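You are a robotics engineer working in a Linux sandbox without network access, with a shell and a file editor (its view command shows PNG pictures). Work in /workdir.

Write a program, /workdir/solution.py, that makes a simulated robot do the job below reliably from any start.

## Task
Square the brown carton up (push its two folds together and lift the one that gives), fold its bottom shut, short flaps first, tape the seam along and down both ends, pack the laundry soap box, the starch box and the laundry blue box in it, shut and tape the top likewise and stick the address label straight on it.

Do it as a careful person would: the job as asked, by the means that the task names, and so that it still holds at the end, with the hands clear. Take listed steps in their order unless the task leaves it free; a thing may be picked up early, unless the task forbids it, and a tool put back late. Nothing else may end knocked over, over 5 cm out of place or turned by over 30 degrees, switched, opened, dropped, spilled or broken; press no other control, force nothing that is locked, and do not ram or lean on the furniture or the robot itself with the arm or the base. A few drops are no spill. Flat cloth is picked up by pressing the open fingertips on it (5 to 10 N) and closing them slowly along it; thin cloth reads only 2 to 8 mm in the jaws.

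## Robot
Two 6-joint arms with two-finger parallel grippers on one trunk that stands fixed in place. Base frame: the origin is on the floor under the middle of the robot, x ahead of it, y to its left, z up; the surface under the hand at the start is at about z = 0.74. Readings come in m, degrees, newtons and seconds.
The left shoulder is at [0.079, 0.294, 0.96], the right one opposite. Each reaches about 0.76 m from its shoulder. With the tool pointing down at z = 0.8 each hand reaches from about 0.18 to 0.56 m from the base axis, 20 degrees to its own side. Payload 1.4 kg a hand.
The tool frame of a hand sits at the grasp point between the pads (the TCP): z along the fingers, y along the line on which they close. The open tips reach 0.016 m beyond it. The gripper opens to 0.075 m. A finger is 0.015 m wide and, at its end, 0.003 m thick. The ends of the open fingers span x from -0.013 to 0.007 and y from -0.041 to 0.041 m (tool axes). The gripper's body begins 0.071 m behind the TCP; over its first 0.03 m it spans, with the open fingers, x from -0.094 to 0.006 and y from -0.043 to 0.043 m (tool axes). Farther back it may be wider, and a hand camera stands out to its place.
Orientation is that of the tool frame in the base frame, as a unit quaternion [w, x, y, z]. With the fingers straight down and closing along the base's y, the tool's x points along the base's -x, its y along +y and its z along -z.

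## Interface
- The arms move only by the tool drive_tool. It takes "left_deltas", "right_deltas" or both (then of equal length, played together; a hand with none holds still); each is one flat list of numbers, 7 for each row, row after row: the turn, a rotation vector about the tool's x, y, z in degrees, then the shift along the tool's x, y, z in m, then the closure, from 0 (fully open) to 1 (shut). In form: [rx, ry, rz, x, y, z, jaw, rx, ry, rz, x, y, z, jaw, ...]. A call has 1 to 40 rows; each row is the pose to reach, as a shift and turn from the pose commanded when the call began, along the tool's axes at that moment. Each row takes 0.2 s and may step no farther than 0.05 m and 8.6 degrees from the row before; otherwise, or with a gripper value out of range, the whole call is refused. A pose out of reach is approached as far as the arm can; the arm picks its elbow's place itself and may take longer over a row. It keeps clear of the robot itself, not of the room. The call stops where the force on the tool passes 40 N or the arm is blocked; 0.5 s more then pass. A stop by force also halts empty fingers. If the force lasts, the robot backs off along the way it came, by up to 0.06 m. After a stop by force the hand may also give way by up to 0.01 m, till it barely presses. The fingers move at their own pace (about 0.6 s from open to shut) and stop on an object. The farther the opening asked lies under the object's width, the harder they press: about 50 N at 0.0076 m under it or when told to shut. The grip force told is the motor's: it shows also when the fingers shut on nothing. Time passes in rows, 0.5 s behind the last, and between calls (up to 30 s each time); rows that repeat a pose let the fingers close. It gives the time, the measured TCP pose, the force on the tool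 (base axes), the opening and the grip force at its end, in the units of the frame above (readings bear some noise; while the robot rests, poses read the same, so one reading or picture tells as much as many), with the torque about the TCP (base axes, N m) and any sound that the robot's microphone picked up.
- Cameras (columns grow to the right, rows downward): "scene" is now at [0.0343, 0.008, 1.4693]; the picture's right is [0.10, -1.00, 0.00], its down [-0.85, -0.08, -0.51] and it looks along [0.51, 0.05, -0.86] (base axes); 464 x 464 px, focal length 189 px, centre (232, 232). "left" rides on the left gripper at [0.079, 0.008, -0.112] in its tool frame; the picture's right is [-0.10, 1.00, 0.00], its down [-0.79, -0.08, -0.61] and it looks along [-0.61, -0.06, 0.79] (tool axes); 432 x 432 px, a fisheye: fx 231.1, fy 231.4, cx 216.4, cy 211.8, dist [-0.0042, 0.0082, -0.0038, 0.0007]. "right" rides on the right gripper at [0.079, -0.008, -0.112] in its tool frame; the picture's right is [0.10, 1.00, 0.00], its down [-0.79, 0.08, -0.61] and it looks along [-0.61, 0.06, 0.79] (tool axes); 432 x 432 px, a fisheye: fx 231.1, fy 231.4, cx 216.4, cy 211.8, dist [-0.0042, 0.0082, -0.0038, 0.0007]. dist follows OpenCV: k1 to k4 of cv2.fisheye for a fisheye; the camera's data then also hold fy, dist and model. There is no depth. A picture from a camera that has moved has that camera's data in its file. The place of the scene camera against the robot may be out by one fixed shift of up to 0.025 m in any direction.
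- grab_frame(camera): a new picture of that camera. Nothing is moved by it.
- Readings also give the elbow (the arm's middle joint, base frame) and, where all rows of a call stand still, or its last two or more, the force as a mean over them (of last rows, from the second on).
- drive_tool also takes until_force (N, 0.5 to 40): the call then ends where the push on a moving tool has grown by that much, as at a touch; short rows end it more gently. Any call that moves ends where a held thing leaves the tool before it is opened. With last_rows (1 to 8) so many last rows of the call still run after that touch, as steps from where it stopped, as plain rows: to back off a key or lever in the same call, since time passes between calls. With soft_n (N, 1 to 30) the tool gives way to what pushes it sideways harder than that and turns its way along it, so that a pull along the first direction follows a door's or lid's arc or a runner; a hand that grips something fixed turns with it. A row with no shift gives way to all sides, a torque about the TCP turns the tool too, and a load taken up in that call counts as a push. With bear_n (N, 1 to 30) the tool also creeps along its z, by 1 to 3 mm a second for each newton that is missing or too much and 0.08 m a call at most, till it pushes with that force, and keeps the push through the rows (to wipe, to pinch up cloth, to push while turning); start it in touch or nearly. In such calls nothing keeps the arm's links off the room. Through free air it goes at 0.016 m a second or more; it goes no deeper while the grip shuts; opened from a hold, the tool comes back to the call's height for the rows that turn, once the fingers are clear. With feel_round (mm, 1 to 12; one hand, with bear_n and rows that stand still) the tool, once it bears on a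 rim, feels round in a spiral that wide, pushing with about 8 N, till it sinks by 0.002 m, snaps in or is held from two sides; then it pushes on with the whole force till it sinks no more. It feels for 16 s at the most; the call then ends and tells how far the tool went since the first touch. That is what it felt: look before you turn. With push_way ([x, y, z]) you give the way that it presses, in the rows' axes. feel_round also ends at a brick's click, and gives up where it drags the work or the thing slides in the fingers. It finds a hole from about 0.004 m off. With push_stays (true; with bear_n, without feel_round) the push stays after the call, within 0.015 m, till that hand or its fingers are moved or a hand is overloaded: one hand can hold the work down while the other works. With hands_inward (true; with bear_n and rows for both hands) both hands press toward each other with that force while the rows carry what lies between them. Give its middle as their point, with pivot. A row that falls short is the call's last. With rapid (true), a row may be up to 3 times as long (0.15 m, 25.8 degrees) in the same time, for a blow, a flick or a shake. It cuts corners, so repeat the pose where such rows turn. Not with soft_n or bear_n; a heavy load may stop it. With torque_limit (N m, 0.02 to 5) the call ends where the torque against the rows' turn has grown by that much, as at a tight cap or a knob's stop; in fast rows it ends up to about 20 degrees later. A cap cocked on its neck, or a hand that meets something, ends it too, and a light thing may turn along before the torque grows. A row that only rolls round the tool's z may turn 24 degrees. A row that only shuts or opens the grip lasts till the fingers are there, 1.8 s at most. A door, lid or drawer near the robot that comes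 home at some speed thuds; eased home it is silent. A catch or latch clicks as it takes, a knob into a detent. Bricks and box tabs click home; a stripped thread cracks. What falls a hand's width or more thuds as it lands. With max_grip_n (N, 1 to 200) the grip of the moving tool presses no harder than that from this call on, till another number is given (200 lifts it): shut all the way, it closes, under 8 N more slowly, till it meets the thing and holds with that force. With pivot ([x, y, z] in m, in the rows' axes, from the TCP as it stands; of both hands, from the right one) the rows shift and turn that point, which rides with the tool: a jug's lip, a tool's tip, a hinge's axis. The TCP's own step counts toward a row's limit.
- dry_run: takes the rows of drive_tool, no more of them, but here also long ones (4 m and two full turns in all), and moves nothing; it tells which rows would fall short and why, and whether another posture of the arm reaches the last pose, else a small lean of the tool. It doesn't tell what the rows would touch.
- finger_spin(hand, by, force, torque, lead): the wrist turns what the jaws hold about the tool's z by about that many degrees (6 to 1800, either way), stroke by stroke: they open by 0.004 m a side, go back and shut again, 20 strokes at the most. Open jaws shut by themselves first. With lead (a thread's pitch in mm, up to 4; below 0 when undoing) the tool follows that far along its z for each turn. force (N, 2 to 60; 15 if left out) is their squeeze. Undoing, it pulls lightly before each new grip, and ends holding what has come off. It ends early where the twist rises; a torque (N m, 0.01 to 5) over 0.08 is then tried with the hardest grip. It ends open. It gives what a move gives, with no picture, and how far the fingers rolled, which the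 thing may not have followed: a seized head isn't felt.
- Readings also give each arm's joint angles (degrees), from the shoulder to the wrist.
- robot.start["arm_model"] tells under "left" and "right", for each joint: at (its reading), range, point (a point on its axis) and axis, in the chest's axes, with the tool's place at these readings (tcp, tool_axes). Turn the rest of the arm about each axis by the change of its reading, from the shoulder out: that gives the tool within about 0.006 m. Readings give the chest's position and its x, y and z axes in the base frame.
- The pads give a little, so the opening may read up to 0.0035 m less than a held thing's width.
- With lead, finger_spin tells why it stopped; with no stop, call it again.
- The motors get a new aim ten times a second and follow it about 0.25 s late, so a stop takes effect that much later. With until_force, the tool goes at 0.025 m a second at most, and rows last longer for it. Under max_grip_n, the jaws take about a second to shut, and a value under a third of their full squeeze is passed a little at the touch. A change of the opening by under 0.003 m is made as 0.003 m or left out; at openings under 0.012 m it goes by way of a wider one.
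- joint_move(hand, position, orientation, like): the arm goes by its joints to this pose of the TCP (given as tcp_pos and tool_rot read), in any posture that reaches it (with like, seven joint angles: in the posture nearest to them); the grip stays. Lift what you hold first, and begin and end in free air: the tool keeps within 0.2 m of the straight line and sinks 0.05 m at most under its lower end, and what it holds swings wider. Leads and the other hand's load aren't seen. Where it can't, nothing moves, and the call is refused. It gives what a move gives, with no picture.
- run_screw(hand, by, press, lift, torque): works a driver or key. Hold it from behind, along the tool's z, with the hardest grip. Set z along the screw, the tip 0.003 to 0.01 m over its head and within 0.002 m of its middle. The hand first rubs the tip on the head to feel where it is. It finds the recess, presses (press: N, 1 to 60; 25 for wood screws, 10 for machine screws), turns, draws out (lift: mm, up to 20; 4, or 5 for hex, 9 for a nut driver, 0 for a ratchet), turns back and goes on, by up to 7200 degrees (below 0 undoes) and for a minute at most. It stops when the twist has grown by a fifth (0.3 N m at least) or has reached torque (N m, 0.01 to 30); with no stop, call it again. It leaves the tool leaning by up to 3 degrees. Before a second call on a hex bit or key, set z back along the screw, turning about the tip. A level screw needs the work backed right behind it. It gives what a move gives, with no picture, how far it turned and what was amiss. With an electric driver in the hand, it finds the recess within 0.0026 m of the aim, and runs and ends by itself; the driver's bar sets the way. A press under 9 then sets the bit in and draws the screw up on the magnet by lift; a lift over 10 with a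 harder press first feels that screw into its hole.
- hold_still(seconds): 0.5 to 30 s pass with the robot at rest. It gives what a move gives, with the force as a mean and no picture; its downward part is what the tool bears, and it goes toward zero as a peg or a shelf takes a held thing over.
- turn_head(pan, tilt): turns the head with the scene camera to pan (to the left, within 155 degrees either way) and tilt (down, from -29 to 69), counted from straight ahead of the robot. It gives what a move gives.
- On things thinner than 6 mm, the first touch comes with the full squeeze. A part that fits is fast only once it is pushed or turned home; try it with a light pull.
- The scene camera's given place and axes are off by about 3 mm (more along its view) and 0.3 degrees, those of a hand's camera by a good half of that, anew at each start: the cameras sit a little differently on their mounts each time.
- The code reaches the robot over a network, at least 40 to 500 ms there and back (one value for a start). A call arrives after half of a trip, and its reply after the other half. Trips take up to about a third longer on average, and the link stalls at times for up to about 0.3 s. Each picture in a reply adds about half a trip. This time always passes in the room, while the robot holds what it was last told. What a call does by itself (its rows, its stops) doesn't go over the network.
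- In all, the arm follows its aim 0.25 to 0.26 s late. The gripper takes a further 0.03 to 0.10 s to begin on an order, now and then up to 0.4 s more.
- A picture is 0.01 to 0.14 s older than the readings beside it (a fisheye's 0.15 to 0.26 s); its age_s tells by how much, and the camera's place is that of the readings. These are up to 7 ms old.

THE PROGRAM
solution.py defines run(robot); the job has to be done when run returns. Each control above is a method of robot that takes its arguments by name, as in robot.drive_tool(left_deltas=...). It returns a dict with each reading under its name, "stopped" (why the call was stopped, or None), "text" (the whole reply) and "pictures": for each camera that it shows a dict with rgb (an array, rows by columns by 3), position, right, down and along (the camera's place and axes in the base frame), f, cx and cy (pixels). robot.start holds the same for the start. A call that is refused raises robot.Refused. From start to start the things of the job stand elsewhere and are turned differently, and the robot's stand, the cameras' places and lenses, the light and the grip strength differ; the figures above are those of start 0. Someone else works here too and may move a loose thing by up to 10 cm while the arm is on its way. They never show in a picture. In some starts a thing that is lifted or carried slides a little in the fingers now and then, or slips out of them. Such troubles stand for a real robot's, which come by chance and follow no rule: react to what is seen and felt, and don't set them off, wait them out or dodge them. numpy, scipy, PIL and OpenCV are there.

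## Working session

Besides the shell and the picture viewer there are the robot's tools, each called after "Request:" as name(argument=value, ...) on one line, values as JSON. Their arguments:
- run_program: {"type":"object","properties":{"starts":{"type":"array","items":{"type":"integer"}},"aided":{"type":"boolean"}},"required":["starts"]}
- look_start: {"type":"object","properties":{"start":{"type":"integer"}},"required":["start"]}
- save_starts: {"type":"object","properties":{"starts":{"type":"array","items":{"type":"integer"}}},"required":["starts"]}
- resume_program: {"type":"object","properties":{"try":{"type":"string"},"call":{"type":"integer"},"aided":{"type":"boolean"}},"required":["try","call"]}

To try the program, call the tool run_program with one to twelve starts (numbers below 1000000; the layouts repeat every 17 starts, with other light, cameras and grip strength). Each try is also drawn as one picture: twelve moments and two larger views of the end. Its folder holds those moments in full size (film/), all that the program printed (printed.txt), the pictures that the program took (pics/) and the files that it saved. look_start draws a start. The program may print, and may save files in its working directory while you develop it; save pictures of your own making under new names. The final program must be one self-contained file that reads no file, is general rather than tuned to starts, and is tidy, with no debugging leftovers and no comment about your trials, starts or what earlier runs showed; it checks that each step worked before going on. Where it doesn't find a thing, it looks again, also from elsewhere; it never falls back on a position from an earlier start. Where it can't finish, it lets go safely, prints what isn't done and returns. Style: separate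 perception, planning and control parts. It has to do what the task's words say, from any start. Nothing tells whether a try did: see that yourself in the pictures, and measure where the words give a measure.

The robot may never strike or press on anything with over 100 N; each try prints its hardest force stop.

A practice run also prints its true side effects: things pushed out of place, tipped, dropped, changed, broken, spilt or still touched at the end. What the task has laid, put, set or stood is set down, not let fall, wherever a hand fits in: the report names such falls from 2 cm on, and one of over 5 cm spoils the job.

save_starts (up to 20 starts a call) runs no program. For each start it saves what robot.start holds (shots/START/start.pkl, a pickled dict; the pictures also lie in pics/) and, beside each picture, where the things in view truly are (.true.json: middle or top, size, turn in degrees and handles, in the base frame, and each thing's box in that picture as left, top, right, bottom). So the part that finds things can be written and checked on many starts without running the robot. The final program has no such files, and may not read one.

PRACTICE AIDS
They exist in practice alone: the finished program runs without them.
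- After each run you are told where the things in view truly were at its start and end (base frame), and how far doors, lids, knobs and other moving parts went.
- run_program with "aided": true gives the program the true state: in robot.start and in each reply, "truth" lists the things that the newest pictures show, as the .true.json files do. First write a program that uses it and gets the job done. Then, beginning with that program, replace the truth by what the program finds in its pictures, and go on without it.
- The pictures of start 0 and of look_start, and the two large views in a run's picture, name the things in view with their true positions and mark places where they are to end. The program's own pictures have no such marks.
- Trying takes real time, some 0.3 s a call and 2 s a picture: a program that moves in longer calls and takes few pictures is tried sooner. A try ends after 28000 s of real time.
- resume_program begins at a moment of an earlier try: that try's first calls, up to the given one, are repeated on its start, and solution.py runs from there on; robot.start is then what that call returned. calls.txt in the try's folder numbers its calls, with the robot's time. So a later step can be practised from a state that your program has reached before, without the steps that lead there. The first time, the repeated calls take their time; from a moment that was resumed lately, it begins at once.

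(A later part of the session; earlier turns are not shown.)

View /workdir/runs/104_start56/film.png

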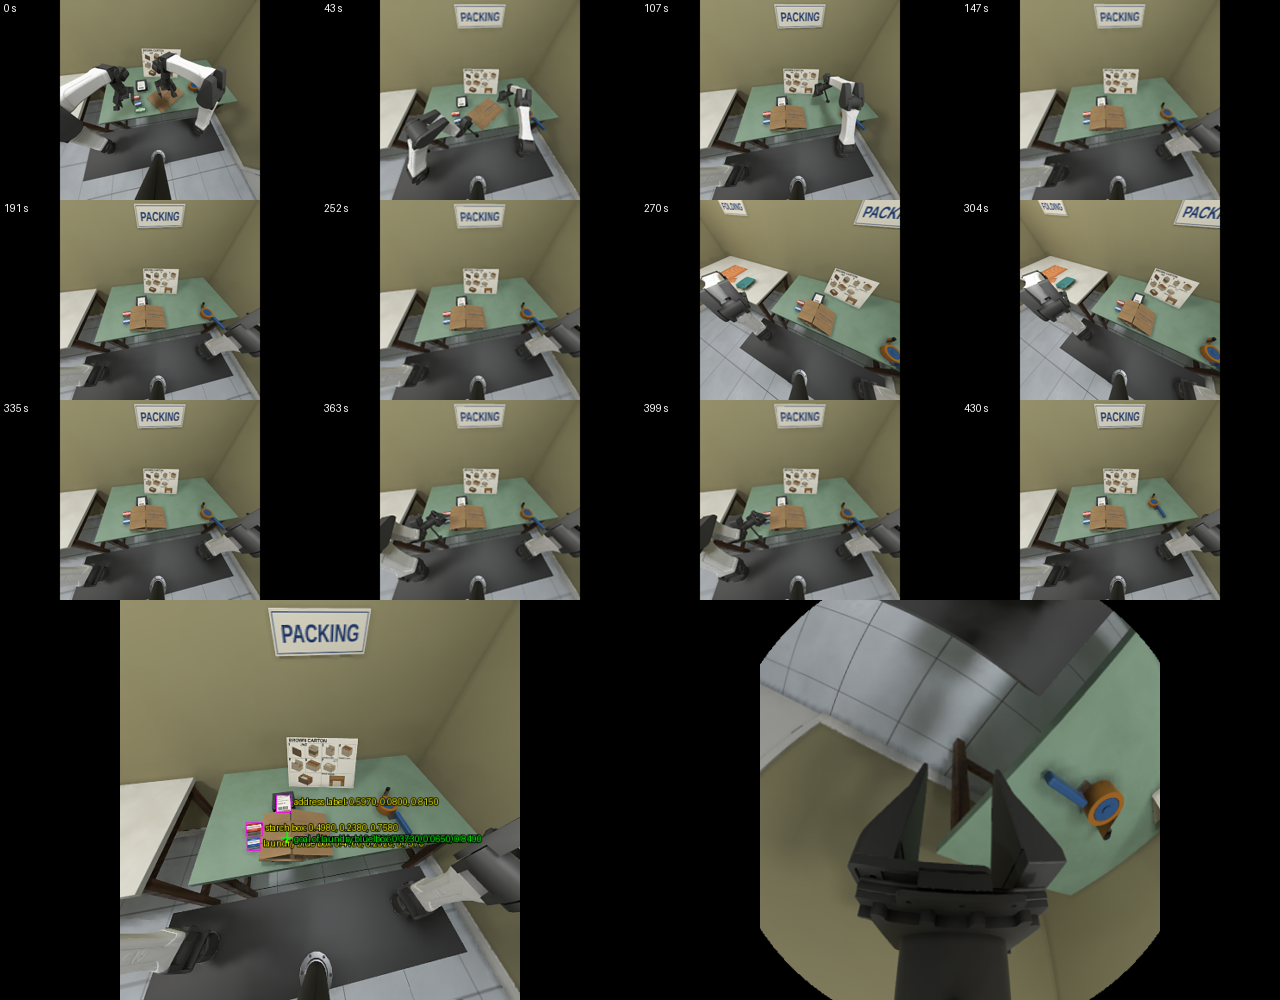

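```bash
cd /workdir; cat mk.py; cat dev.py; cat sq.sh lg.sh lq.sh rs.sh go.sh; cat why.py | head -40; ls lib
```

```text
#!/usr/bin/env python3
"""mk.py last retry [run:step ...]: dev build"""
import sys,glob,base64,os,py_compile
os.chdir('/workdir'); saved=[]
for a in sys.argv[3:]:
    r,k=a.split(':'); d=glob.glob(f'runs/{r}*')[0]
    _,n,t=[l.split() for l in open(d+'/s/index') if l.split()[0]==k][0]; saved.append((float(t),base64.b64encode(open(f'{d}/s/{k}','rb').read()).decode())); print(d,'call',n)
s=''.join(open(f).read() for f in sorted(glob.glob('lib/[0-8]*.py')))+f'\nFINE,LAST,RETRY,SAVED=[{os.environ.get("FINE","")}],{sys.argv[1]},{sys.argv[2]},{saved!r}\n'+open('lib/99_dev.py').read()+(open(os.environ['EXP']).read() if 'EXP' in os.environ else '')
open('solution.py','w').write(s); py_compile.compile('solution.py',doraise=True)
import glob,pickle,time,sys,os,json
for f in sorted(glob.glob('/workdir/lib/[0-8]*.py')): exec(compile(open(f).read(),f,'exec'))
np.set_printoptions(precision=3,suppress=True,linewidth=200)
def overlay(view,s=2):
    im=cv2.resize(np.uint8(view.rgb),None,fx=s,fy=s,interpolation=cv2.INTER_CUBIC); o=getattr(view,'outline',None)
    if o is not None:
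        px=view.project(o.points([t.blocks() for t in o.things]))
        for p,m,b in zip(px,view.matched,o.border):
            cv2.circle(im,tuple(int(v*16) for v in (p+0.5)*s-0.5),16,((0,255,255) if b else (255,255,0)) if m>0.5 else (255,0,0) if b else (255,0,255),-1,cv2.LINE_AA,4)
    return im
def save(name,rgb): cv2.imwrite('/workdir/v/'+name+'.png',np.ascontiguousarray(rgb[...,::-1]))
def grid(ims,cols):
    H=max(i.shape[0] for i in ims);W=max(i.shape[1] for i in ims)
    ims=[np.pad(i,((0,H-i.shape[0]),(0,W-i.shape[1]),(0,0))) for i in ims]
    while len(ims)%cols: ims.append(ims[0]*0)
    return np.vstack([np.hstack(ims[i:i+cols]) for i in range(0,len(ims),cols)])
NAMES={'blue tape gun':'tape gun','brown carton':'carton'}
def errors(S,truth):
    out={}
    for t in truth:
        for th in S.things():
            if th.name==NAMES.get(t['name'],t['name']):
                p=th.pose*th.wall(FRONT)[0] if th is S.carton else th.pose
                out[th.name]=np.r_[(p.p-t['centre'])*1000,wrap(yaw_of(p.x)-t['yaw'],th.symmetry)]
    return out
#!/bin/bash
# sq.sh run step [regex]: compact log of one step
sed -n "/===== $2 /,/===== $(($2+1)) /p" runs/$1*/log.txt | grep -v "${3:-zzz}" | sed -E 's/ t[0-9]+ drive//; s/ o0\.0//g; s/0\.([0-9]{3})/\1/g; s/ max_grip_n=200//; s/ A [-0-9 ]*$/&/' | cut -c1-${W:-150}
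#!/bin/bash
# lg.sh run [from [to]] : log lines by call number
cd /workdir; d=$(ls -d runs/$1* | head -1); awk -v a=${2:-0} -v b=${3:-99999} '$1+0>=a && $1+0<=b || $1+0==0' $d/log.txt | grep -E "${G:-.}" | cut -c1-${W:-190}
#!/bin/bash
cd /workdir; R=${1:-$(ls -d /workdir/runs/* | tail -1)}; sed 's/np.float64//g; s/np.int64//g' $R/log.txt | awk '/^[0-9]/{n=$1} /^#/{print n,$0} /!!/&&!/heard: rip *$/&&!/!! stopped/{print n,substr($0,5,170)}' | sed 's/  */ /g; s/\[ /[/g; s/, / /g' | cut -c1-${W:-200}; tail -n 3 $R/printed.txt | cut -c1-200
#!/bin/bash
# rs.sh run-prefix: one line for each try
for r in runs/$1*; do echo -n "$(basename $r): "; grep -E "MISHAP|FAILED|=====|resync" $r/log.txt | sed -E 's/^[0-9]+ # ===== ([0-9]+) .*/\1/; s/# (MISHAP )?//; s/; the commanded.*//; s/a move was stopped in //; s/the force on the tool passed its limit at//; s/\(the readings.*//' | tr '\n' '|' | cut -c1-${W:-700}; echo; done
#!/bin/bash
# go.sh exp RUN CALL [v]
cd /workdir; ./mk.sh exp/$1.py $2 $3 && python3 fake.py $2 $3 $4
"""why.py layout end x y heading plan : the best options of the last choose() in that plan, with their parts"""
from off1 import *
import dev
def explain(arm,build,room,near=None,hand=SHUT_HAND,best=NO_CHOICE,**ranges):
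    log=[]
    for option in product(*ranges.values()):
        v=dict(zip(ranges,[x for _,x in option])); plan,poses=build(**v)
        if plan is None: continue
        sol=[arm.solve(p) for p in poses]; m=[s[1] for s in sol]; k=int(np.argmin(m)); B=[arm.balls(s[0],hand) for s in sol]
        gs=[room.gap(b) for b in B]; kg=int(np.argmin(gs)); ng=near.gap(np.vstack([b[TIPS:] for b in B])) if near else 1
        c=sum(c for c,_ in option)+14*lack(min(m),15)+25*lack(min(gs),0.025)+15*lack(ng,0.012)+30*(min(m)<0)
        log.append((c,v,min(m),k,sol[k][0],min(gs),kg,ng,B[kg]))
    for c,v,m,k,j,g,kg,ng,B in sorted(log,key=lambda l:l[0])[:N]:
        b=int(np.argmin([room.gap(x[None]) for x in B]))
        print(f"  {arm.name} c{c:.0f}",{a:np.round(x,3).tolist() for a,x in v.items() if a!='way'},f"margin {m:.0f}@{k} {j.round()} gap {g*1000:.0f}@{kg} ball {b-len(hand)} {B[b].round(2)} {'solid' if room.solids.gap(B)<=g else 'arm'} near {ng*1000:.0f}")
    return real(arm,build,room,near,hand,best,**ranges)
real=dev.choose; N=int(os.environ.get('N',2))
if __name__=='__main__':
    s,end,x,y,h=map(float,sys.argv[1:6]); end=int(end); S=scene_of(int(s)); S.put(S.gun,plan_gun_move(S,gun_rests(S)).plan[1],0.003)
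    pose=standing(vec(x,y),h,end); done={(BOTTOM,w):90 for w in range(4) if end==TOP}
    opened=S.imagine(pose,done); half=S.imagine(pose,{**done,**{(end,w):85 for w in SHORT_WALLS}}); shut=S.imagine(pose,{**done,**{(end,w):90 for w in range(4)}})
    dev.choose=explain
    try: eval(sys.argv[6])
    except Failed as e: print(e)
10_geometry.py
20_arm.py
30_things.py
40_perception.py
45_scene.py
50_planning.py
52_moves.py
54_places.py
60_control.py
70_job.py
99_dev.py
```

```bash
cd /workdir; for n in 56 57 67; do echo "== $n"; sed -n 1,85p runs/104_start$n/calls.txt | awk '{printf "%s:%s:%s ", $1,$2,substr($4,1,5)}'; echo; done
```

```text
== 56
1:3.2:drive 2:6.5:drive 3:7.7:turn_ 4:7.8:grab_ 5:10.1:turn_ 6:13.0:drive 7:13.1:grab_ 8:14.7:drive 9:14.8:grab_ 10:16.3:drive 11:17.5:drive 12:18.5:drive 13:20.4:drive 14:20.5:grab_ 15:23.0:drive 16:23.1:grab_ 17:24.8:drive 18:25.9:drive 19:28.8:drive 20:29.9:drive 21:31.3:drive 22:31.4:grab_ 23:36.6:drive 24:36.7:grab_ 25:41.3:drive 26:41.4:grab_ 27:43.1:drive 28:43.2:grab_ 29:43.6:grab_ 30:44.9:drive 31:46.8:drive 32:50.0:drive 33:51.1:drive 34:52.1:drive 35:53.1:drive 36:54.2:drive 37:55.8:drive 38:57.6:drive 39:59.1:drive 40:61.5:drive 41:64.8:drive 42:65.8:drive 43:66.8:drive 44:67.0:grab_ 45:67.4:grab_ 46:68.8:drive 47:69.9:drive 48:72.0:drive 49:75.1:drive 50:76.2:drive 51:77.2:drive 52:78.3:drive 53:79.3:drive 54:80.9:drive 55:83.0:drive 56:84.4:drive 57:87.2:drive 58:90.1:drive 59:91.3:drive 60:93.4:drive 61:98.3:drive 62:101.5:drive 63:106.0:drive 64:106.1:grab_ 65:106.5:grab_ 66:108.5:hold_ 67:112.0:drive 68:112.1:grab_ 69:113.5:turn_ 70:113.7:grab_ 71:117.4:turn_ 72:117.5:grab_ 73:119.7:turn_ 74:119.9:grab_ 75:121.7:turn_ 76:121.8:grab_ 77:123.4:turn_ 78:130.1:drive 79:130.3:grab_ 80:139.0:drive 81:142.2:drive 82:142.3:grab_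 83:146.6:drive 84:151.7:hold_ 85:151.8:grab_ 
== 57
1:2.5:drive 2:5.4:drive 3:6.6:turn_ 4:6.7:grab_ 5:9.6:turn_ 6:14.1:drive 7:14.2:grab_ 8:15.6:drive 9:15.7:grab_ 10:17.0:drive 11:18.1:drive 12:20.1:drive 13:21.7:drive 14:21.8:grab_ 15:24.7:drive 16:24.8:grab_ 17:26.6:drive 18:30.2:drive 19:31.2:drive 20:32.6:drive 21:32.7:grab_ 22:35.8:drive 23:35.9:grab_ 24:37.4:drive 25:37.5:grab_ 26:38.7:drive 27:39.9:drive 28:40.9:drive 29:42.7:drive 30:42.8:grab_ 31:44.6:drive 32:44.7:grab_ 33:46.3:drive 34:47.3:drive 35:50.8:drive 36:51.7:drive 37:53.1:drive 38:53.2:grab_ 39:88.2:drive 40:92.0:drive 41:92.0:grab_ 42:93.7:drive 43:97.3:drive 44:99.3:drive 45:102.4:drive 46:102.5:grab_ 47:112.3:drive 48:112.4:grab_ 49:115.2:drive 50:115.3:grab_ 51:116.9:drive 52:117.0:grab_ 53:117.5:grab_ 54:118.8:drive 55:121.1:drive 56:122.7:drive 57:123.6:drive 58:124.6:drive 59:125.6:drive 60:127.2:drive 61:129.0:drive 62:130.2:drive 63:132.8:drive 64:135.2:drive 65:136.6:drive 66:138.4:drive 67:144.1:drive 68:147.3:drive 69:151.5:drive 70:151.6:grab_ 71:151.9:grab_ 72:153.8:hold_ 73:157.4:drive 74:157.5:grab_ 75:158.8:turn_ 76:158.8:grab_ 77:162.3:turn_ 78:168.0:drive 79:168.1:grab_ 80:175.5:drive 81:182.3:hold_ 82:182.4:grab_ 83:188.3:drive 84:188.3:grab_ 85:194.3:drive 
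== 67
1:2.6:drive 2:5.5:drive 3:6.9:turn_ 4:7.2:grab_ 5:9.8:turn_ 6:13.0:drive 7:13.3:grab_ 8:15.3:drive 9:15.6:grab_ 10:17.2:drive 11:18.7:drive 12:19.9:drive 13:21.1:drive 14:22.5:drive 15:24.0:drive 16:26.0:drive 17:26.3:grab_ 18:28.8:drive 19:29.1:grab_ 20:31.1:drive 21:32.2:drive 22:35.9:drive 23:37.6:drive 24:39.1:drive 25:39.4:grab_ 26:46.0:drive 27:46.3:grab_ 28:50.0:drive 29:50.2:grab_ 30:52.3:drive 31:52.6:grab_ 32:53.1:grab_ 33:54.7:drive 34:57.5:drive 35:60.2:drive 36:61.4:drive 37:62.6:drive 38:63.8:drive 39:65.0:drive 40:66.8:drive 41:68.8:drive 42:70.5:drive 43:73.3:drive 44:76.4:drive 45:77.8:drive 46:79.8:drive 47:84.8:drive 48:88.2:drive 49:92.6:drive 50:92.9:grab_ 51:93.6:grab_ 52:95.7:hold_ 53:98.8:drive 54:99.2:grab_ 55:100.7:turn_ 56:101.2:grab_ 57:105.3:turn_ 58:111.3:drive 59:111.6:grab_ 60:116.4:drive 61:116.6:grab_ 62:124.1:drive 63:140.1:drive 64:140.4:grab_ 65:143.8:drive 66:144.1:grab_ 67:146.1:drive 68:147.3:drive 69:149.1:drive 70:151.7:drive 71:153.2:drive 72:155.4:drive 73:160.6:drive 74:164.0:drive 75:168.3:drive 76:168.6:grab_ 77:169.2:grab_ 78:171.2:hold_ 79:174.2:drive 80:174.5:grab_ 81:176.0:turn_ 82:176.3:grab_ 83:180.1:turn_ 84:187.2:drive 85:187.6:grab_ 
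```

```bash
cd /workdir; cat lib/99_dev.py; sed -n 1950,2116p solution.py
```

```text
# ---- development only ----
import pickle, time, os, io, base64, zlib, traceback
np.set_printoptions(precision=3, suppress=True, linewidth=200)
def freeze(o):
    class P(pickle.Pickler):
        def persistent_id(s, o):
            if isinstance(o, Spy): return '@robot'
            if isinstance(o, type) and globals().get(o.__name__) is o and o.__module__ == Pose.__module__: return o.__name__
    b = io.BytesIO(); P(b, 2).dump(o); return zlib.compress(b.getvalue())
def thaw(b, robot=None):
    u = pickle.Unpickler(io.BytesIO(zlib.decompress(b))); u.persistent_load = lambda n: robot if n == '@robot' else globals()[n]
    return u.load()
def r_(v, k=0): return ' '.join(f'{x:.{k}f}' for x in np.ravel(v))
class Spy:
    def __init__(s, robot):
        s.r, s.start, s.Refused, s.n, s.job = robot, robot.start, robot.Refused, 0, None
        s.truth = {}; s.seen = {}; s.note(robot.start); s.f = open('log.txt', 'w'); s.t0 = time.time(); s.time = 0; s.was = ()
        for d in 'ks': os.makedirs(d, exist_ok=True)
    def note(s, rep):
        if rep.get('truth'): s.seen = {t['name']: t for t in rep['truth']}; s.truth.update(s.seen)
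    def __getattr__(s, name):
        def call(**kw):
            s.n += 1; rep = getattr(s.r, name)(**kw); s.note(rep); s.time = rep.get('time_s', s.time)
            if name == 'grab_frame':
                c = kw['camera']; s.pic = dict(rep['pictures'][c]); s.camera = c; return rep
            line = f"{s.n} t{s.time:.0f} {name[:5]} " + ' '.join(f"{k[0].upper()}{len(v) // 7}" if k.endswith('deltas') else f'{k}={v}' for k, v in kw.items())
            for h in ('left', 'right'):
                if h + '_deltas' in kw: line += f" {h[0].upper()}[{r_(rep[h + '_tcp_pos'], 3)} F {r_(rep[h + '_force'])} o{rep[h + '_opening'] * 1000:.1f}]"
            known = ('time_s', 'left_', 'right_', 'chest', 'head pan', 'left joints allow', 'right joints allow', 'taken', 'stops so far')
            extra = [l for l in rep.get('text', '').split('\n') if not l.startswith(known)]
            a = s.angles(); a, s.was = ' '.join(x for x in a.split('|') if x not in s.was), a.split('|')
            s.f.write(line + ' ' + a + (' !! ' + ' | '.join(extra) if extra else '') + '\n'); s.f.flush(); return rep
        return call
    def say(s, *a): s.f.write(f'{s.n} # ' + ' '.join(str(x) for x in a) + '\n'); s.f.flush()
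    def roller(s, aim, scene, end, fix):
        if 'blue tape gun' not in s.truth: return
        T = s.truth; F = seam_of(scene.carton, end); G = scene.gun.pose; t, c = T['blue tape gun'], T['brown carton']
        def res(w):
            R = from_rotvec(w) @ G.R
            return np.r_[(R @ vec(-0.0928, -0.017, 0) - np.subtract(t['handles'][0], t['centre'])) * 1000, np.degrees(np.arccos(R[2, 2])) - t['tilt'], 0.15 * w]
        from scipy.optimize import least_squares
        w = least_squares(res, np.zeros(3)).x; P = Pose(t['centre'], from_rotvec(w) @ G.R)
        W = scene.carton.pose * scene.carton.wall(FRONT)[0]; E = F.shifted(c['centre'] - W.p).turned(rot(Z, wrap(c['yaw'] - yaw_of(W.x), 180)), vec(*c['centre']))
        g = E.R.T @ P.R
        s.say('roll', r_(np.multiply(aim, (1000, 1000, 1))), '| bel', r_(F.inv()(G(ROLLER)) * 1000), '| true', r_(E.inv()(P(ROLLER)) * 1000), 'L', r_(np.degrees(np.arcsin(g[0, 0]))), 'ax', r_(np.degrees(g[::2, 2])), '| fix', r_(fix * 1000),
              'grip', r_(rotvec(scene.gun.local.R @ TAPING_GRIP.R)))
    def angles(s):
        T = s.truth
        if 'brown carton' not in T: return ''
        g = lambda n: f"{T[n]['now']:.0f}" if n in T else '?'
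        fl = lambda e: ','.join(g(f'brown carton {w} {e} flap') for w in ('left', 'back', 'right', 'front')); t = T['brown carton']
        return f"sq{g('brown carton left wall')}|B{fl('bottom')}|T{fl('top')}|@{r_(t['centre'], 3)} y{t['yaw']:.0f} t{t['tilt']:.0f}".replace('-0,', '0,').replace(',-0', ',0')
def spy_on(S):
    absorb, play = Scene.absorb, Hands.play
    def absorbing(scene, view, arm=None):
        pickle.dump(dict(S.pic, truth=list(S.seen.values()), scene=freeze(scene)), open(f'k/{S.n:03d}_{S.camera}.pkl', 'wb'))
        t = time.time(); seen = absorb(scene, view, arm); out = []
        for th, (n, share) in seen.items():
            T = S.seen.get({'tape gun': 'blue tape gun', 'carton': 'brown carton'}.get(th.name, th.name)); p = th.pose * th.wall(FRONT)[0] if th is scene.carton else th.pose
            if n >= 10 and (share < 0.5 or th.holder or th is scene.carton or np.linalg.norm(p.p - view.pose.p) < 0.26): out.append(f"{th.name.split()[-1 if 'box' not in th.name else -2]} {n}/{share:.2f}" + (f" [{r_((p.p - T['centre']) * 1000)}]" if T else ''))
        S.f.write(f"{S.n} look {S.camera} {' '.join(out)} A {r_(scene.carton.values[6:]).replace('-0', '0')}\n")
        im = cv2.resize(np.uint8(view.rgb), None, fx=1.5, fy=1.5, interpolation=cv2.INTER_CUBIC); o = getattr(view, 'outline', None)
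        if o is not None:
            for p, m, b in zip(view.project(o.points([t.blocks() for t in o.things])), view.matched, o.border):
                cv2.circle(im, tuple(int(v * 16) for v in (p + 0.5) * 1.5 - 0.5), 14, ((0, 255, 255) if b else (255, 255, 0)) if m > 0.5 else (255, 0, 0) if b else (255, 0, 255), -1, cv2.LINE_AA, 4)
        cv2.imwrite(f'k/{S.n:03d}.jpg', im[..., ::-1]); return seen
    def playing(hands, rows, **options):
        before = {arm: arm.joints for arm in rows}; play(hands, rows, **options)
        for arm, steps in rows.items():
            J = [arm.joints_read(p) for p, _ in steps[-6:]]
            open('lag.txt', 'a').write(f"{S.n} {arm.side} {r_(arm.joints, 2)} {r_(J[-1] - arm.joints, 2)} {r_(J[-1] - J[0], 2)} {r_(hands.give[arm], 2)}\n")
    Scene.absorb, Hands.play = absorbing, playing
    for name in [n for n in globals() if n.startswith('plan_')]:
        def told(*a, f=globals()[name], name=name, **k):
            top = not S.busy; S.busy = True; t = time.time()
            try: r = f(*a, **k)
            finally: S.busy = not top
            cs = [r] if isinstance(r, Choice) else [c for x in r for c in (x if isinstance(x, list) else [x]) if isinstance(c, Choice)]
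            if top and name == 'plan_work_place': S.say('goal', r.plan.goal.p, round(yaw_of(r.plan.goal.x)))
            if top: S.say(name, *[f"{c.arm and c.arm.name} c{c.cost:.1f} " + ' '.join(f'{k}={v:.3g}' for k, v in (c.values or {}).items() if np.isscalar(v)) for c in cs], f'({time.time() - t:.0f}s)')
            return r
        globals()[name] = told
def run(robot):
    S = Spy(robot); S.busy = False; first = 0; st = robot.start
    if SAVED and st['time_s'] > 1:
        off = lambda s: abs(s[3] - st['time_s']) / 1000 + sum(norm(a.reading.p - st[a.name + '_tcp_pos']) for a in s[2].scene.arms)
        best = min(((*thaw(base64.b64decode(b), S), t) for t, b in SAVED), key=off); S.n, first, job, _ = best; S.say('state off', round(off(best), 4))
    else: job = Job(S)
    spy_on(S); globals()['SPY'] = S
    if 'experiment' in globals():
        try: return experiment(job)
        except Exception as e: return S.say('FAILED', repr(e), traceback.format_exc())
    for index, (name, step) in list(enumerate(job.steps()))[first:LAST + 1]:
        open(f's/{index}', 'wb').write(freeze((S.n, index, job))); open('s/index', 'a').write(f'{index} {S.n} {S.time:.1f}\n')
        S.say('=====', index, name, f'real {time.time() - S.t0:.0f}')
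        globals()['MAX_ROWS'] = 3 if index in FINE else 40
        try: job.attempt(step) if RETRY else step()
        except Exception as e:
            S.say('FAILED', repr(e), traceback.format_exc() if not isinstance(e, Failed) else ''); print('FAILED', index, name, e)
            for c in ('scene', 'left', 'right'): cv2.imwrite(f'k/end_{c}.jpg', np.asarray(S.grab_frame(camera=c)['pictures'][c]['rgb'])[..., ::-1])
            return
    open(f's/{index + 1}', 'wb').write(freeze((S.n, index + 1, job))); open('s/index', 'a').write(f'{index + 1} {S.n} {S.time:.1f}\n')
    S.say('===== end', f'real {time.time() - S.t0:.0f}'); print('done', index)

ROW_TIME, MAX_ROWS = 0.2, 40
FULL_GRIP = 200
MAX_SAG = 21.5   # degrees by which a hand may be held back before the robot takes the arm to be blocked
MAX_TRIM, MAX_LAG = vec(0.8, 1.2, 1.2, 4, 3, 3), vec(1.2, 1.8, 1.8, 4, 3.5, 3.5)
Stop = namedtuple("Stop", "pose opening loads", defaults=(None, ()))


class Hands:
    """Takes the hands through true poses, allowing for their soft joints, and takes the pictures."""

    def __init__(self, robot, scene):
        self.robot, self.scene = robot, scene
        self.aim = {arm: arm.reading for arm in scene.arms}   # the commanded pose
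        self.jaw = {arm: arm.opening for arm in scene.arms}
        self.trim = {arm: np.zeros(6) for arm in scene.arms}   # by how much the joints come to rest short of the command
        self.give = {arm: np.zeros(6) for arm in scene.arms}   # the part of the command that bears loads
        self.heard = ""

    def call(self, name, **arguments):
        try:
            reply = getattr(self.robot, name)(**arguments)
        except self.robot.Refused as refusal:
            raise Failed(f"{name} was refused: {refusal}") from refusal
        if "left_tcp_pos" in reply:
            self.scene.read(reply)
        self.heard = " ".join(re.findall(r"heard: (.*)", reply["text"]))
        return reply

    def picture(self, arm=None):
        camera = arm.name if arm else "scene"
        return View(self.call("grab_frame", camera=camera)["pictures"][camera], self.scene.tints[camera])

    def look(self, arm=None):
        return self.scene.absorb(self.picture(arm), arm)

    def wait(self, seconds):
        self.call("hold_still", seconds=seconds)

    def play(self, rows, **options):
        """Plays rows {arm: [(commanded pose, opening), ...]}, and keeps track of where the command has got to."""
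        while any(rows.values()):
            deltas, count = {}, min(MAX_ROWS, *map(len, rows.values()))
            for arm, steps in rows.items():
                back = self.aim[arm].inv()
                table = [(*rotvec(back.R @ pose.R), *back(pose.p), np.clip(1 - opening / FULL_OPENING, 0, 1)) for pose, opening in steps[:count]]
                deltas[arm.name + "_deltas"] = np.round(table, 5).ravel().tolist()
            reply = self.call("drive_tool", **deltas, **options)
            shorts = re.findall(r"(left|right) hand out of reach.*?row (\d+).*?short by ([\d.]+) m and ([\d.]+) deg", reply["text"])
            count = min([count, *map(int, re.findall(r"stopped in row (\d+)", reply["text"])), *(int(short[1]) for short in shorts)])
            shorts = {name: vec(float(shift), float(turn)) for name, _, shift, turn in shorts}
            for arm, steps in rows.items():
                before, (asked, self.jaw[arm]) = steps[count - 2][0] if count > 1 else self.aim[arm], steps[count - 1]
                self.aim[arm] = asked.toward(before, min(1.0, np.max(shorts.get(arm.name, 0) / np.maximum(asked.gap(before), (1e-4, 1)))))
            if reply["stopped"]:
                touched = "as much as was asked" in reply["stopped"]
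                for arm in rows if touched else self.scene.arms:
                    self.aim[arm], self.trim[arm], self.give[arm] = arm.reading, np.zeros(6), np.zeros(6)
                if touched:
                    return
                dropped = [thing for arm in rows for thing in self.scene.held_by(arm) if "left the tool" in reply["text"]]
                for arm in rows:
                    arm.barred += [arm.joints] * (not dropped and f"{arm.name} hand" in reply["stopped"])
                raise Failed(f"a move was {reply['stopped']}", *dropped[:1])
            for arm in rows:
                if np.any(np.greater(shorts.get(arm.name, 0), (0.008, 4))):
                    arm.barred.append(arm.joints)
                    raise Failed(f"the {arm.name} hand could not get to where it was to go")
            rows = {arm: steps[count:] for arm, steps in rows.items()}

    def command(self, arm, stop):
        """The joints to command for a stop."""
        joints = arm.solve(arm.eased(stop.pose))[0]
        weights = [(thing.weight * Z, stop.pose(thing.local.p)) for thing in self.scene.held_by(arm)]
        give = arm.give(joints, [*stop.loads, *weights])
        self.give[arm] = give * MAX_SAG / max(abs(give[1:4].sum()), MAX_SAG)
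        return np.clip(joints + self.give[arm] + self.trim[arm], JOINT_LOW + 0.5, JOINT_HIGH - 0.5)

    def follow(self, paths, speed=0.08, spin=30.0, **options):
        """Moves hands together along {arm: [pose or Stop, ...]}, in straight pieces."""
        rows = {arm: [(self.aim[arm], self.jaw[arm])] for arm in paths}
        for stops in zip(*paths.values()):
            stops = {arm: stop if isinstance(stop, Stop) else Stop(stop) for arm, stop in zip(paths, stops)}
            goals = {arm: arm.reading_at(self.command(arm, stop)) for arm, stop in stops.items()}
            shift, turn = np.max([rows[arm][-1][0].gap(goals[arm]) for arm in paths], axis=0)
            count = max(1, math.ceil(max(shift / speed, turn / spin) / ROW_TIME))
            for arm, stop in stops.items():
                pose, opening = rows[arm][-1]
                change = 0.0 if stop.opening is None else stop.opening - opening
                rows[arm] += [(pose.toward(goals[arm], t), opening + t * change) for t in np.arange(1, count + 1) / count]
        self.play({arm: steps[1:] + steps[-1:] for arm, steps in rows.items()}, **options)

    def move(self, arm, *stops, **options):
        self.follow({arm: stops}, **options)

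    def touch(self, arm, pose):
        """Creeps toward a pose till the hand meets something."""
        self.move(arm, pose, speed=0.006, until_force=8)

    def grip(self, arm, opening, force=FULL_GRIP):
        self.play({arm: [(self.aim[arm], opening)]}, max_grip_n=force)

    def lag(self, arm):
        """In free air: by how much the joints are short of the command."""
        return arm.joints_read(self.aim[arm]) - arm.joints - self.give[arm]

    def rest(self, arm):
        self.trim[arm] = np.clip(self.lag(arm), -MAX_TRIM, MAX_TRIM)

    def relax(self, arm):
        """Sets the command to where the arm is, so that it no longer presses."""
        self.aim[arm], self.trim[arm], self.give[arm] = arm.reading, np.zeros(6), np.zeros(6)
        with suppress(Failed):
            self.call("joint_move", hand=arm.name, position=arm.reading.p.tolist(), like=np.insert(arm.joints, 2, 0).tolist(),
                      orientation=np.roll(Rotation.from_matrix(arm.reading.R).as_quat(), 1).tolist())

    def anchor(self, arm):
        """In free air: if the arm lags more than its joints can trail, the command is not where it was thought to be, and is set anew."""
        astray = np.any(np.abs(self.lag(arm)) > MAX_LAG)
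        if astray:
            self.relax(arm)
        return astray

    def settle(self, poses, tolerance=0.0015):
        """In free air: brings the hands' fingertips to {arm: pose} exactly."""
        for _ in range(3):
            for arm in poses:
                if arm.force > 24:
                    arm.barred.append(arm.joints)
                    self.relax(arm)
                    raise Failed(f"something is in the way of the {arm.name} hand")
                self.rest(arm)
            paths = {arm: [pose] for arm, pose in poses.items() if norm(arm.pose(TIP) - pose(TIP)) > tolerance}
            if not paths:
                return
            self.follow(paths)

    def travel(self, arm, pose, opening=None):
        """Takes a hand to a pose through free air."""
        self.anchor(arm)
        self.fly(arm, pose, opening)
        if self.anchor(arm):
            self.fly(arm, pose, opening)

    def fly(self, arm, pose, opening):
        opening = self.jaw[arm] if opening is None else opening
        loads = [carried(thing.local, thing.balls()) for thing in self.scene.held_by(arm)]
        hand = np.vstack([hand_balls(arm.opening), *(loads or [hand_balls(opening)])])
        room = Room.of(self.scene, arm)
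        goal, margin = arm.solve(arm.eased(pose))

        def gap_at(joints):
            return room.gap(arm.balls(joints, hand))

        way = margin > 0 and gap_at(goal) > -0.012 and find_way([arm.joints, *escapes(arm, arm.pose)], [goal, *escapes(arm, pose)], gap_at)
        if not way:
            raise Failed(f"the {arm.name} hand finds no clear way")
        postures = np.vstack([way[0], *(joint_line(a, b, 2.0)[1:] for a, b in zip(way, way[1:]))])
        postures += np.linspace(arm.joints_read(self.aim[arm]) - way[0], self.command(arm, Stop(pose)) - goal, len(postures))
        poses = [arm.reading_at(joints) for joints in postures]
        elapsed = np.cumsum([0] + [max(np.divide(a.gap(b), (0.16 if loads else 0.23, 40))) + 1e-6 for a, b in zip(poses, poses[1:])])
        progress = np.linspace(0, 1, 2 + int(elapsed[-1] / ROW_TIME))[1:]
        postures = np.column_stack([np.interp(progress * elapsed[-1], elapsed, column) for column in postures.T])
        rows = [(arm.reading_at(joints), self.jaw[arm] + t * (opening - self.jaw[arm])) for joints, t in zip(postures, progress)]
        self.play({arm: rows + rows[-1:]})
        self.rest(arm)
```

```bash
cd /workdir; ./mk.py 2 0
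```

```text
(no output)
```

Request:
run_program(starts=[56,57,67], aided=true)

```text
start 56: the program ran to its end; ended at 80 s after 47 calls; force stops 0; side effects: none; picture: runs/105_start56/film.png
truly, at the start (base frame, m): brown carton middle [0.431, -0.103, 0.742], turned -56.0 degrees; laundry soap box middle [0.341, 0.11, 0.755], turned -89.0 degrees; brown carton inside top [0.396, -0.127, 0.813], turned -56.0 degrees; starch box middle [0.489, 0.152, 0.758], turned 89.0 degrees; laundry blue box middle [0.408, 0.132, 0.757], turned -81.0 degrees; address label middle [0.597, 0.08, 0.815], turned -90.0 degrees; brown carton left bottom flap middle [0.347, -0.123, 0.748], turned to 0.0 degrees (shut 90.0, open 0.0); brown carton front bottom flap middle [0.361, -0.15, 0.742], turned to 0.0 degrees (shut 90.0, open 0.0); brown carton left wall middle [0.414, -0.078, 0.748], turned to 2.0 degrees (shut 90.0, open 0.0); brown carton left top flap middle [0.481, -0.034, 0.748], turned to 0.0 degrees (shut 90.0, open 0.0); brown carton back bottom flap middle [0.438, -0.266, 0.751], turned to 0.0 degrees (shut 90.0, open 0.0); brown carton front top flap middle [0.5, -0.057, 0.742], turned to 0.0 degrees (shut 90.0, open 0.0); brown carton back wall middle [0.508, -0.22, 0.751], turned to 178.0 degrees (shut 90.0, open 0.0); brown carton back top flap middle [0.578, -0.173, 0.751], turned to 0.0 degrees (shut 90.0, open 0.0); label feeder middle [0.623, 0.08, 0.777], turned -90.0 degrees
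truly, at the end (base frame, m): brown carton middle [0.441, -0.093, 0.742], turned -58.0 degrees; laundry soap box middle [0.341, 0.11, 0.755], turned -89.0 degrees; brown carton inside top [0.405, -0.115, 0.813], turned -58.0 degrees; starch box middle [0.489, 0.152, 0.758], turned 89.0 degrees; laundry blue box middle [0.408, 0.132, 0.757], turned -81.0 degrees; address label middle [0.597, 0.08, 0.815], turned -90.0 degrees; brown carton right wall middle [0.501, -0.189, 0.813], turned to 80.8 degrees (shut 90.0, open 0.0); brown carton right bottom flap middle [0.433, -0.231, 0.812], turned to -0.0 degrees (shut 90.0, open 0.0); brown carton right top flap middle [0.568, -0.147, 0.812], turned to -0.0 degrees (shut 90.0, open 0.0); brown carton back wall middle [0.453, -0.112, 0.884], turned to 99.2 degrees (shut 90.0, open 0.0); brown carton back bottom flap middle [0.382, -0.156, 0.884], turned to 0.0 degrees (shut 90.0, open 0.0); brown carton back top flap middle [0.524, -0.068, 0.884], turned to 0.0 degrees (shut 90.0, open 0.0); brown carton front bottom flap middle [0.37, -0.138, 0.742], turned to 0.0 degrees (shut 90.0, open 0.0); brown carton front top flap middle [0.512, -0.049, 0.742], turned to 0.1 degrees (shut 90.0, open 0.0); brown carton left wall middle [0.393, -0.016, 0.813], turned to 80.8 degrees (shut 90.0, open 0.0); brown carton left bottom flap middle [0.325, -0.059, 0.813], turned to 0.0 degrees (shut 90.0, open 0.0)
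truly, parts that move: brown carton left bottom flap turns from 90 (shut) to 0 (open) degrees: 0 at the start, 0 to 0 on the way, 0 at the end; brown carton front bottom flap turns from 90 (shut) to 0 (open) degrees: 0 at the start, 0 to 0 on the way, 0 at the end; brown carton left wall turns from 90 (shut) to 0 (open) degrees: 2 at the start, 2 to 135 on the way, 80.8 at the end; brown carton left top flap turns from 90 (shut) to 0 (open) degrees: 0 at the start, 0 to 0 on the way, 0 at the end; brown carton back bottom flap turns from 90 (shut) to 0 (open) degrees: 0 at the start, 0 to 0 on the way, 0 at the end; brown carton front top flap turns from 90 (shut) to 0 (open) degrees: 0 at the start, 0 to 0.1 on the way, 0.1 at the end; brown carton back wall turns from 90 (shut) to 0 (open) degrees: 178 at the start, 45 to 178 on the way, 99.2 at the end; brown carton back top flap turns from 90 (shut) to 0 (open) degrees: 0 at the start, 0 to 0 on the way, 0 at the end
done 2

start 57: the program ran to its end; ended at 150 s after 74 calls; force stops 0; side effects: none; picture: runs/105_start57/film.png
truly, at the start (base frame, m): laundry soap box middle [0.31, -0.007, 0.755], turned -36.0 degrees; brown carton inside top [0.486, -0.144, 0.813], turned -125.0 degrees; starch box middle [0.46, 0.056, 0.758], turned -74.0 degrees; laundry blue box middle [0.33, 0.202, 0.757], turned 34.0 degrees; address label middle [0.566, 0.073, 0.815], turned -90.0 degrees; brown carton back bottom flap middle [0.372, -0.235, 0.751], turned to 0.0 degrees (shut 90.0, open 0.0); brown carton right bottom flap middle [0.358, -0.262, 0.744], turned to -0.0 degrees (shut 90.0, open 0.0); brown carton back wall middle [0.441, -0.283, 0.751], turned to 178.0 degrees (shut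 90.0, open 0.0); brown carton front bottom flap middle [0.452, -0.12, 0.742], turned to 0.0 degrees (shut 90.0, open 0.0); brown carton left bottom flap middle [0.472, -0.098, 0.748], turned to 0.0 degrees (shut 90.0, open 0.0); brown carton left wall middle [0.538, -0.143, 0.748], turned to 2.0 degrees (shut 90.0, open 0.0); brown carton back top flap middle [0.51, -0.331, 0.751], turned to 0.0 degrees (shut 90.0, open 0.0); brown carton left top flap middle [0.603, -0.189, 0.748], turned to 0.0 degrees (shut 90.0, open 0.0)
truly, at the end (base frame, m): brown carton middle [0.521, -0.134, 0.742], turned -128.0 degrees; laundry soap box middle [0.296, 0.052, 0.755], turned -100.0 degrees; brown carton inside top [0.487, -0.108, 0.813], turned -128.0 degrees; starch box middle [0.46, 0.056, 0.758], turned -74.0 degrees; laundry blue box middle [0.33, 0.202, 0.757], turned 34.0 degrees; address label middle [0.566, 0.073, 0.815], turned -90.0 degrees; brown carton right wall middle [0.435, -0.243, 0.802], turned to 58.2 degrees (shut 90.0, open 0.0); brown carton right top flap middle [0.498, -0.293, 0.802], turned to -0.0 degrees (shut 90.0, open 0.0); brown carton right bottom flap middle [0.372, -0.194, 0.802], turned to -0.0 degrees (shut 90.0, open 0.0); brown carton back wall middle [0.475, -0.192, 0.864], turned to 121.8 degrees (shut 90.0, open 0.0); brown carton back top flap middle [0.541, -0.244, 0.864], turned to 0.0 degrees (shut 90.0, open 0.0); blue tape gun middle [0.341, -0.583, 0.769], turned 15.0 degrees; brown carton back bottom flap middle [0.409, -0.141, 0.864], turned to 0.0 degrees (shut 90.0, open 0.0); brown carton front top flap middle [0.586, -0.186, 0.742], turned to 0.1 degrees (shut 90.0, open 0.0); brown carton front bottom flap middle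 [0.455, -0.083, 0.742], turned to 0.1 degrees (shut 90.0, open 0.0); brown carton left wall middle [0.561, -0.084, 0.804], turned to 58.2 degrees (shut 90.0, open 0.0)
truly, parts that move: brown carton back bottom flap turns from 90 (shut) to 0 (open) degrees: 0 at the start, 0 to 0 on the way, 0 at the end; brown carton right bottom flap turns from 90 (shut) to 0 (open) degrees: -0 at the start, -0 to -0 on the way, -0 at the end; brown carton back wall turns from 90 (shut) to 0 (open) degrees: 178 at the start, 87 to 178 on the way, 121.8 at the end; brown carton front bottom flap turns from 90 (shut) to 0 (open) degrees: 0 at the start, 0 to 0.1 on the way, 0.1 at the end; brown carton left bottom flap turns from 90 (shut) to 0 (open) degrees: 0 at the start, 0 to 0 on the way, 0 at the end; brown carton left wall turns from 90 (shut) to 0 (open) degrees: 2 at the start, 2 to 93 on the way, 58.2 at the end; brown carton back top flap turns from 90 (shut) to 0 (open) degrees: 0 at the start, 0 to 0 on the way, 0 at the end; brown carton left top flap turns from 90 (shut) to 0 (open) degrees: 0 at the start, 0 to 0 on the way, 0 at the end
FAILED 2 square the carton up the carton is not square

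start 67: the program ran to its end; ended at 89 s after 47 calls; force stops 0; side effects: none; picture: runs/105_start67/film.png
truly, at the start (base frame, m): brown carton middle [0.504, -0.197, 0.742], turned -83.0 degrees; laundry soap box middle [0.443, 0.046, 0.755], turned 3.0 degrees; brown carton inside top [0.462, -0.202, 0.813], turned -83.0 degrees; starch box middle [0.579, -0.018, 0.758], turned 142.0 degrees; laundry blue box middle [0.678, 0.075, 0.757], turned 169.0 degrees; address label middle [0.7, -0.056, 0.815], turned -102.0 degrees; brown carton back bottom flap middle [0.438, -0.346, 0.751], turned to 0.0 degrees (shut 90.0, open 0.0); brown carton front bottom flap middle [0.421, -0.208, 0.742], turned to 0.0 degrees (shut 90.0, open 0.0); brown carton left bottom flap middle [0.421, -0.177, 0.748], turned to 0.0 degrees (shut 90.0, open 0.0); brown carton back wall middle [0.522, -0.336, 0.751], turned to 178.0 degrees (shut 90.0, open 0.0); brown carton left wall middle [0.5, -0.167, 0.748], turned to 2.0 degrees (shut 90.0, open 0.0); brown carton back top flap middle [0.605, -0.325, 0.751], turned to 0.0 degrees (shut 90.0, open 0.0); brown carton left top flap middle [0.58, -0.157, 0.748], turned to 0.0 degrees (shut 90.0, open 0.0); brown carton front top flap middle [0.587, -0.187, 0.742], turned to 0.0 degrees (shut 90.0, open 0.0)
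truly, at the end (base frame, m): brown carton middle [0.483, -0.22, 0.742], turned -80.0 degrees; laundry soap box middle [0.443, 0.046, 0.755], turned 3.0 degrees; brown carton inside top [0.441, -0.227, 0.813], turned -80.0 degrees; starch box middle [0.579, -0.018, 0.758], turned 142.0 degrees; laundry blue box middle [0.678, 0.075, 0.757], turned 169.0 degrees; address label middle [0.7, -0.056, 0.815], turned -102.0 degrees; brown carton right wall middle [0.502, -0.332, 0.812], turned to 79.7 degrees (shut 90.0, open 0.0); brown carton right bottom flap middle [0.423, -0.346, 0.812], turned to -0.0 degrees (shut 90.0, open 0.0); brown carton right top flap middle [0.58, -0.319, 0.812], turned to -0.0 degrees (shut 90.0, open 0.0); brown carton back wall middle [0.487, -0.244, 0.883], turned to 100.3 degrees (shut 90.0, open 0.0); brown carton back bottom flap middle [0.404, -0.258, 0.883], turned to 0.0 degrees (shut 90.0, open 0.0); brown carton back top flap middle [0.569, -0.23, 0.883], turned to 0.0 degrees (shut 90.0, open 0.0); blue tape gun middle [0.432, -0.621, 0.769], turned 29.0 degrees; brown carton front bottom flap middle [0.4, -0.233, 0.742], turned to 0.0 degrees (shut 90.0, open 0.0); brown carton front top flap middle [0.565, -0.206, 0.742], turned to 0.1 degrees (shut 90.0, open 0.0); brown carton left wall middle [0.468, -0.131, 0.813], turned to 79.7 degrees (shut 90.0, open 0.0)
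truly, parts that move: brown carton back bottom flap turns from 90 (shut) to 0 (open) degrees: 0 at the start, 0 to 0 on the way, 0 at the end; brown carton front bottom flap turns from 90 (shut) to 0 (open) degrees: 0 at the start, 0 to 0 on the way, 0 at the end; brown carton left bottom flap turns from 90 (shut) to 0 (open) degrees: 0 at the start, 0 to 0 on the way, 0 at the end; brown carton back wall turns from 90 (shut) to 0 (open) degrees: 178 at the start, 45 to 178 on the way, 100.3 at the end; brown carton left wall turns from 90 (shut) to 0 (open) degrees: 2 at the start, 2 to 135 on the way, 79.7 at the end; brown carton back top flap turns from 90 (shut) to 0 (open) degrees: 0 at the start, 0 to 0 on the way, 0 at the end; brown carton left top flap turns from 90 (shut) to 0 (open) degrees: 0 at the start, 0 to 0 on the way, 0 at the end; brown carton front top flap turns from 90 (shut) to 0 (open) degrees: 0 at the start, 0 to 0.1 on the way, 0.1 at the end
done 2
```

```bash
cd /workdir; W=230 ./sq.sh 105_start57 2; echo; W=230 ./sq.sh 105_start56 2
```

```text
37 # ===== 2 square the carton up real 78
37 # plan_squaring left c31.1 fore=30 turn=30 lean=22 high_lean=55 right c0.0 fore=15 turn=-15 lean=38 high_lean=35 (5s)
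37 # plan_flat_dragging right c4.9 azimuth=10.7 tilt=15 (22s)
38 L22 L[122 518 996 F 0 2 1 o72.7] 
39 R15 R[485 -227 811 F 1 0 2] 
40 look right carton 131/0.92 [6 5 -0] A 2 0 0 0 0 0 0 0 0
41 R4 R[480 -229 776 F -0 0 1] 
42 R15 R[435 -253 769 F 5 3 12] @482 -189 742 y-124 t0
43 R7 R[419 -257 813 F 0 0 -1] @475 -192 742 y-125 t0
44 R12 R[114 -532 998 F 0 0 -0] 
45 look scene carton 64/0.91 [4 6 -0] A 2 0 0 0 0 0 0 0 0
45 # plan_squaring left c5.1 fore=30 turn=15 lean=30 high_lean=45 right c1.6 fore=15 turn=-30 lean=38 high_lean=35 (4s)
46 L25 L[537 -095 807 F -0 0 1] 
47 look left gun 23/0.26 [2 2 -0] carton 94/0.93 [3 8 -0] feeder 85/0.91 [5 7 1] A 2 0 0 0 0 0 0 0 0
48 R9 R[314 -414 806 F -1 -1 2] 
49 look right carton 101/0.93 [1 6 -0] A 2 0 0 0 0 0 0 0 0
50 L4 R4 L[538 -089 771 F -6 4 2] R[316 -413 774 F -1 0 0] 
51 look left gun 18/0.17 [2 2 -0] carton 98/0.91 [3 8 -0] feeder 48/0.79 A 2 0 0 0 0 0 0 0 0
52 look right carton 102/0.92 [2 6 -0] A 2 0 0 0 0 0 0 0 0
53 L2 R2 L[540 -089 766 F -4 2 1] R[316 -414 761 F -1 1 2] 
54 L11 until_force=8 L[541 -089 762 F 1 -1 0]  !! stopped in row 7 (left hand): the force on the tool changed by as much as was asked; the commanded pose now lies on the row's line, as far along as the tool got
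55 R11 until_force=8 R[316 -412 759 F -0 1 -0]  !! stopped in row 5 (right hand): the force on the tool changed by as much as was asked; the commanded pose now lies on the row's line, as far along as the tool got
56 L2 R2 L[541 -088 767 F 3 -2 -2] R[318 -414 766 F 1 -0 -2] 
57 L2 R2 L[535 -095 766 F 4 -2 -1] R[319 -408 766 F -1 -0 -2] 
58 L2 L[538 -096 769 F -3 3 0] 
59 L2 L[534 -094 762 F 1 -2 0] 
60 L5 R5 L[530 -099 762 F -3 6 2] R[326 -396 766 F -2 -3 3] @477 -189 742 y-125 t0
60 # push (2, 4, 0015, 0) [-3.  0. -3.] [ 7.  4. -3.]
61 L6 R6 L[525 -103 761 F 3 14 5] R[325 -392 772 F -8 -12 -0] sq4 @477 -188 742 y-125 t0
61 # push (5, 15.0, 0015, 0) [-9. -1. -5.] [ 9.  3. -5.]
62 L3 R3 L[524 -105 761 F 6 15 7] R[326 -390 785 F -9 -13 -2] sq10 @476 -188 742 y-125 t0
62 # push (10, 18.0, 0015, 0) [-11.  -1.  -5.] [10.  4. -6.]
63 L10 R10 L[519 -107 763 F 0 7 -2] R[343 -369 862 F -4 -5 2] sq46 @467 -197 742 y-124 t0
63 # push (45, 8.5, 0015, 0) [-2.  2. -7.] [12.  6. -3.]
64 L9 R9 L[498 -141 761 F -1 5 1] R[378 -324 903 F -0 -2 4] sq91 @445 -236 743 y-123 t1
64 # push (90, 5) [ 2.  1. -4.] [12.  7.  1.]
65 R4 R[378 -322 901 F -2 -1 11] sq93
66 L6 L[523 -111 795 F 0 -0 -2] sq92 @445 -236 742 y-123 t0
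67 L24 L[126 521 995 F 1 2 1] 
68 R13 R[417 -247 842 F -2 -1 1] sq71 @520 -135 742 y-128 t0
69 R18 R[337 -380 924 F 0 0 -2] sq58 @521 -134 742 y-128 t0
70 look scene carton 86/0.24 [-76 -97 -0] A 80 0 0 0 0 0 0 0 0
71 look scene carton 83/0.61 [-2 -7 -0] A 68 0 0 0 0 0 0 0 0
71 # FAILED Failed('the carton is not square') 

22 # ===== 2 square the carton up real 49
22 # plan_squaring left c1.0 fore=15 turn=0 lean=30 high_lean=35 right c0.7 fore=30 turn=-15 lean=38 high_lean=35 (0s)
22 # plan_squaring left c1.0 fore=15 turn=0 lean=30 high_lean=35 right c0.7 fore=30 turn=-15 lean=38 high_lean=35 (0s)
23 L18 L[375 012 799 F -2 0 0] 
24 look left carton 90/0.93 [7 4 -0] soap 78/0.84 [8 6 0] blue 31/0.77 [7 6 0] A 2 0 0 0 0 0 0 0 0
25 R13 R[574 -332 807 F 0 -0 1] 
26 look right carton 98/0.89 [8 3 -0] A 2 0 0 0 0 0 0 0 0
27 L4 R4 L[365 -009 775 F 0 0 2] R[568 -328 772 F -2 0 1] 
28 look left carton 90/0.91 [6 4 -0] soap 78/0.83 [8 6 0] A 2 0 0 0 0 0 0 0 0
29 look right carton 102/0.91 [9 4 -0] A 2 0 0 0 0 0 0 0 0
30 L2 R2 L[364 -009 769 F 0 -0 0] R[571 -325 760 F -2 1 2] 
31 L11 until_force=8 L[364 -009 764 F -1 2 4]  !! stopped in row 6 (left hand): the force on the tool changed by as much as was asked; the commanded pose now lies on the row's line, as far along as the tool got
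32 R10 until_force=8 R[570 -325 757 F 0 0 1]  !! stopped in row 9 (right hand): the force on the tool changed by as much as was asked; the commanded pose now lies on the row's line, as far along as the tool got
33 L2 R2 L[364 -009 770 F 0 0 -1] R[571 -326 760 F 0 0 -2] 
34 L2 R2 L[368 -017 770 F -2 2 1] R[567 -321 764 F 4 -1 -2] 
35 L2 L[367 -016 767 F -0 0 2] 
36 L2 R2 L[368 -016 767 F -1 2 2] R[570 -322 766 F -3 2 -0] 
37 L5 R5 L[368 -019 765 F -5 6 4] R[561 -310 764 F 3 -5 -1] @429 -100 742 y-56 t0
37 # push (2, 4, 0015, 0) [ 2.  1. -1.] [7. 2. 0.]
38 L7 R7 L[371 -020 767 F -10 14 6] R[559 -305 769 F 8 -11 2] sq5 @430 -100 742 y-56 t0
38 # push (5, 15.0, 0015, 0) [-1.  3.  1.] [12. -0.  1.]
39 L4 R4 L[372 -021 767 F -13 17 5] R[559 -302 779 F 11 -15 -0] sq8
39 # push (10, 18.0, 0015, 0) [-2.  3.  1.] [12. -2.  2.]
40 L9 R9 L[369 -016 770 F -3 5 -3] R[537 -270 859 F 7 -6 3] sq47 @431 -095 744 y-57 t1
40 # push (45, 8.5, 0015, 0) [3. 6. 1.] [12.  2.  1.]
41 L11 R11 L[373 -021 772 F -2 4 -0] R[477 -180 902 F 2 -1 3] sq102 @436 -105 746 y-58 t3
41 # push (90, 5) [-5.  8.  2.] [20.  2. -3.]
42 R3 R[475 -178 899 F 2 -2 11] sq103
43 L7 L[350 013 803 F 1 -2 -1] sq102 @436 -105 742 y-58 t0
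44 L20 L[106 527 1.000 F -0 1 -1] 
45 R13 R[434 -098 866 F 0 -4 14] sq135 @440 -089 742 y-58 t0
46 R18 R[524 -247 929 F -4 1 -1] sq81 @441 -093 742 y-58 t0
47 look scene carton 70/0.84 [8 4 -0] A 81 0 0 0 0 0 0 0 0
47 # ===== end real 111
```

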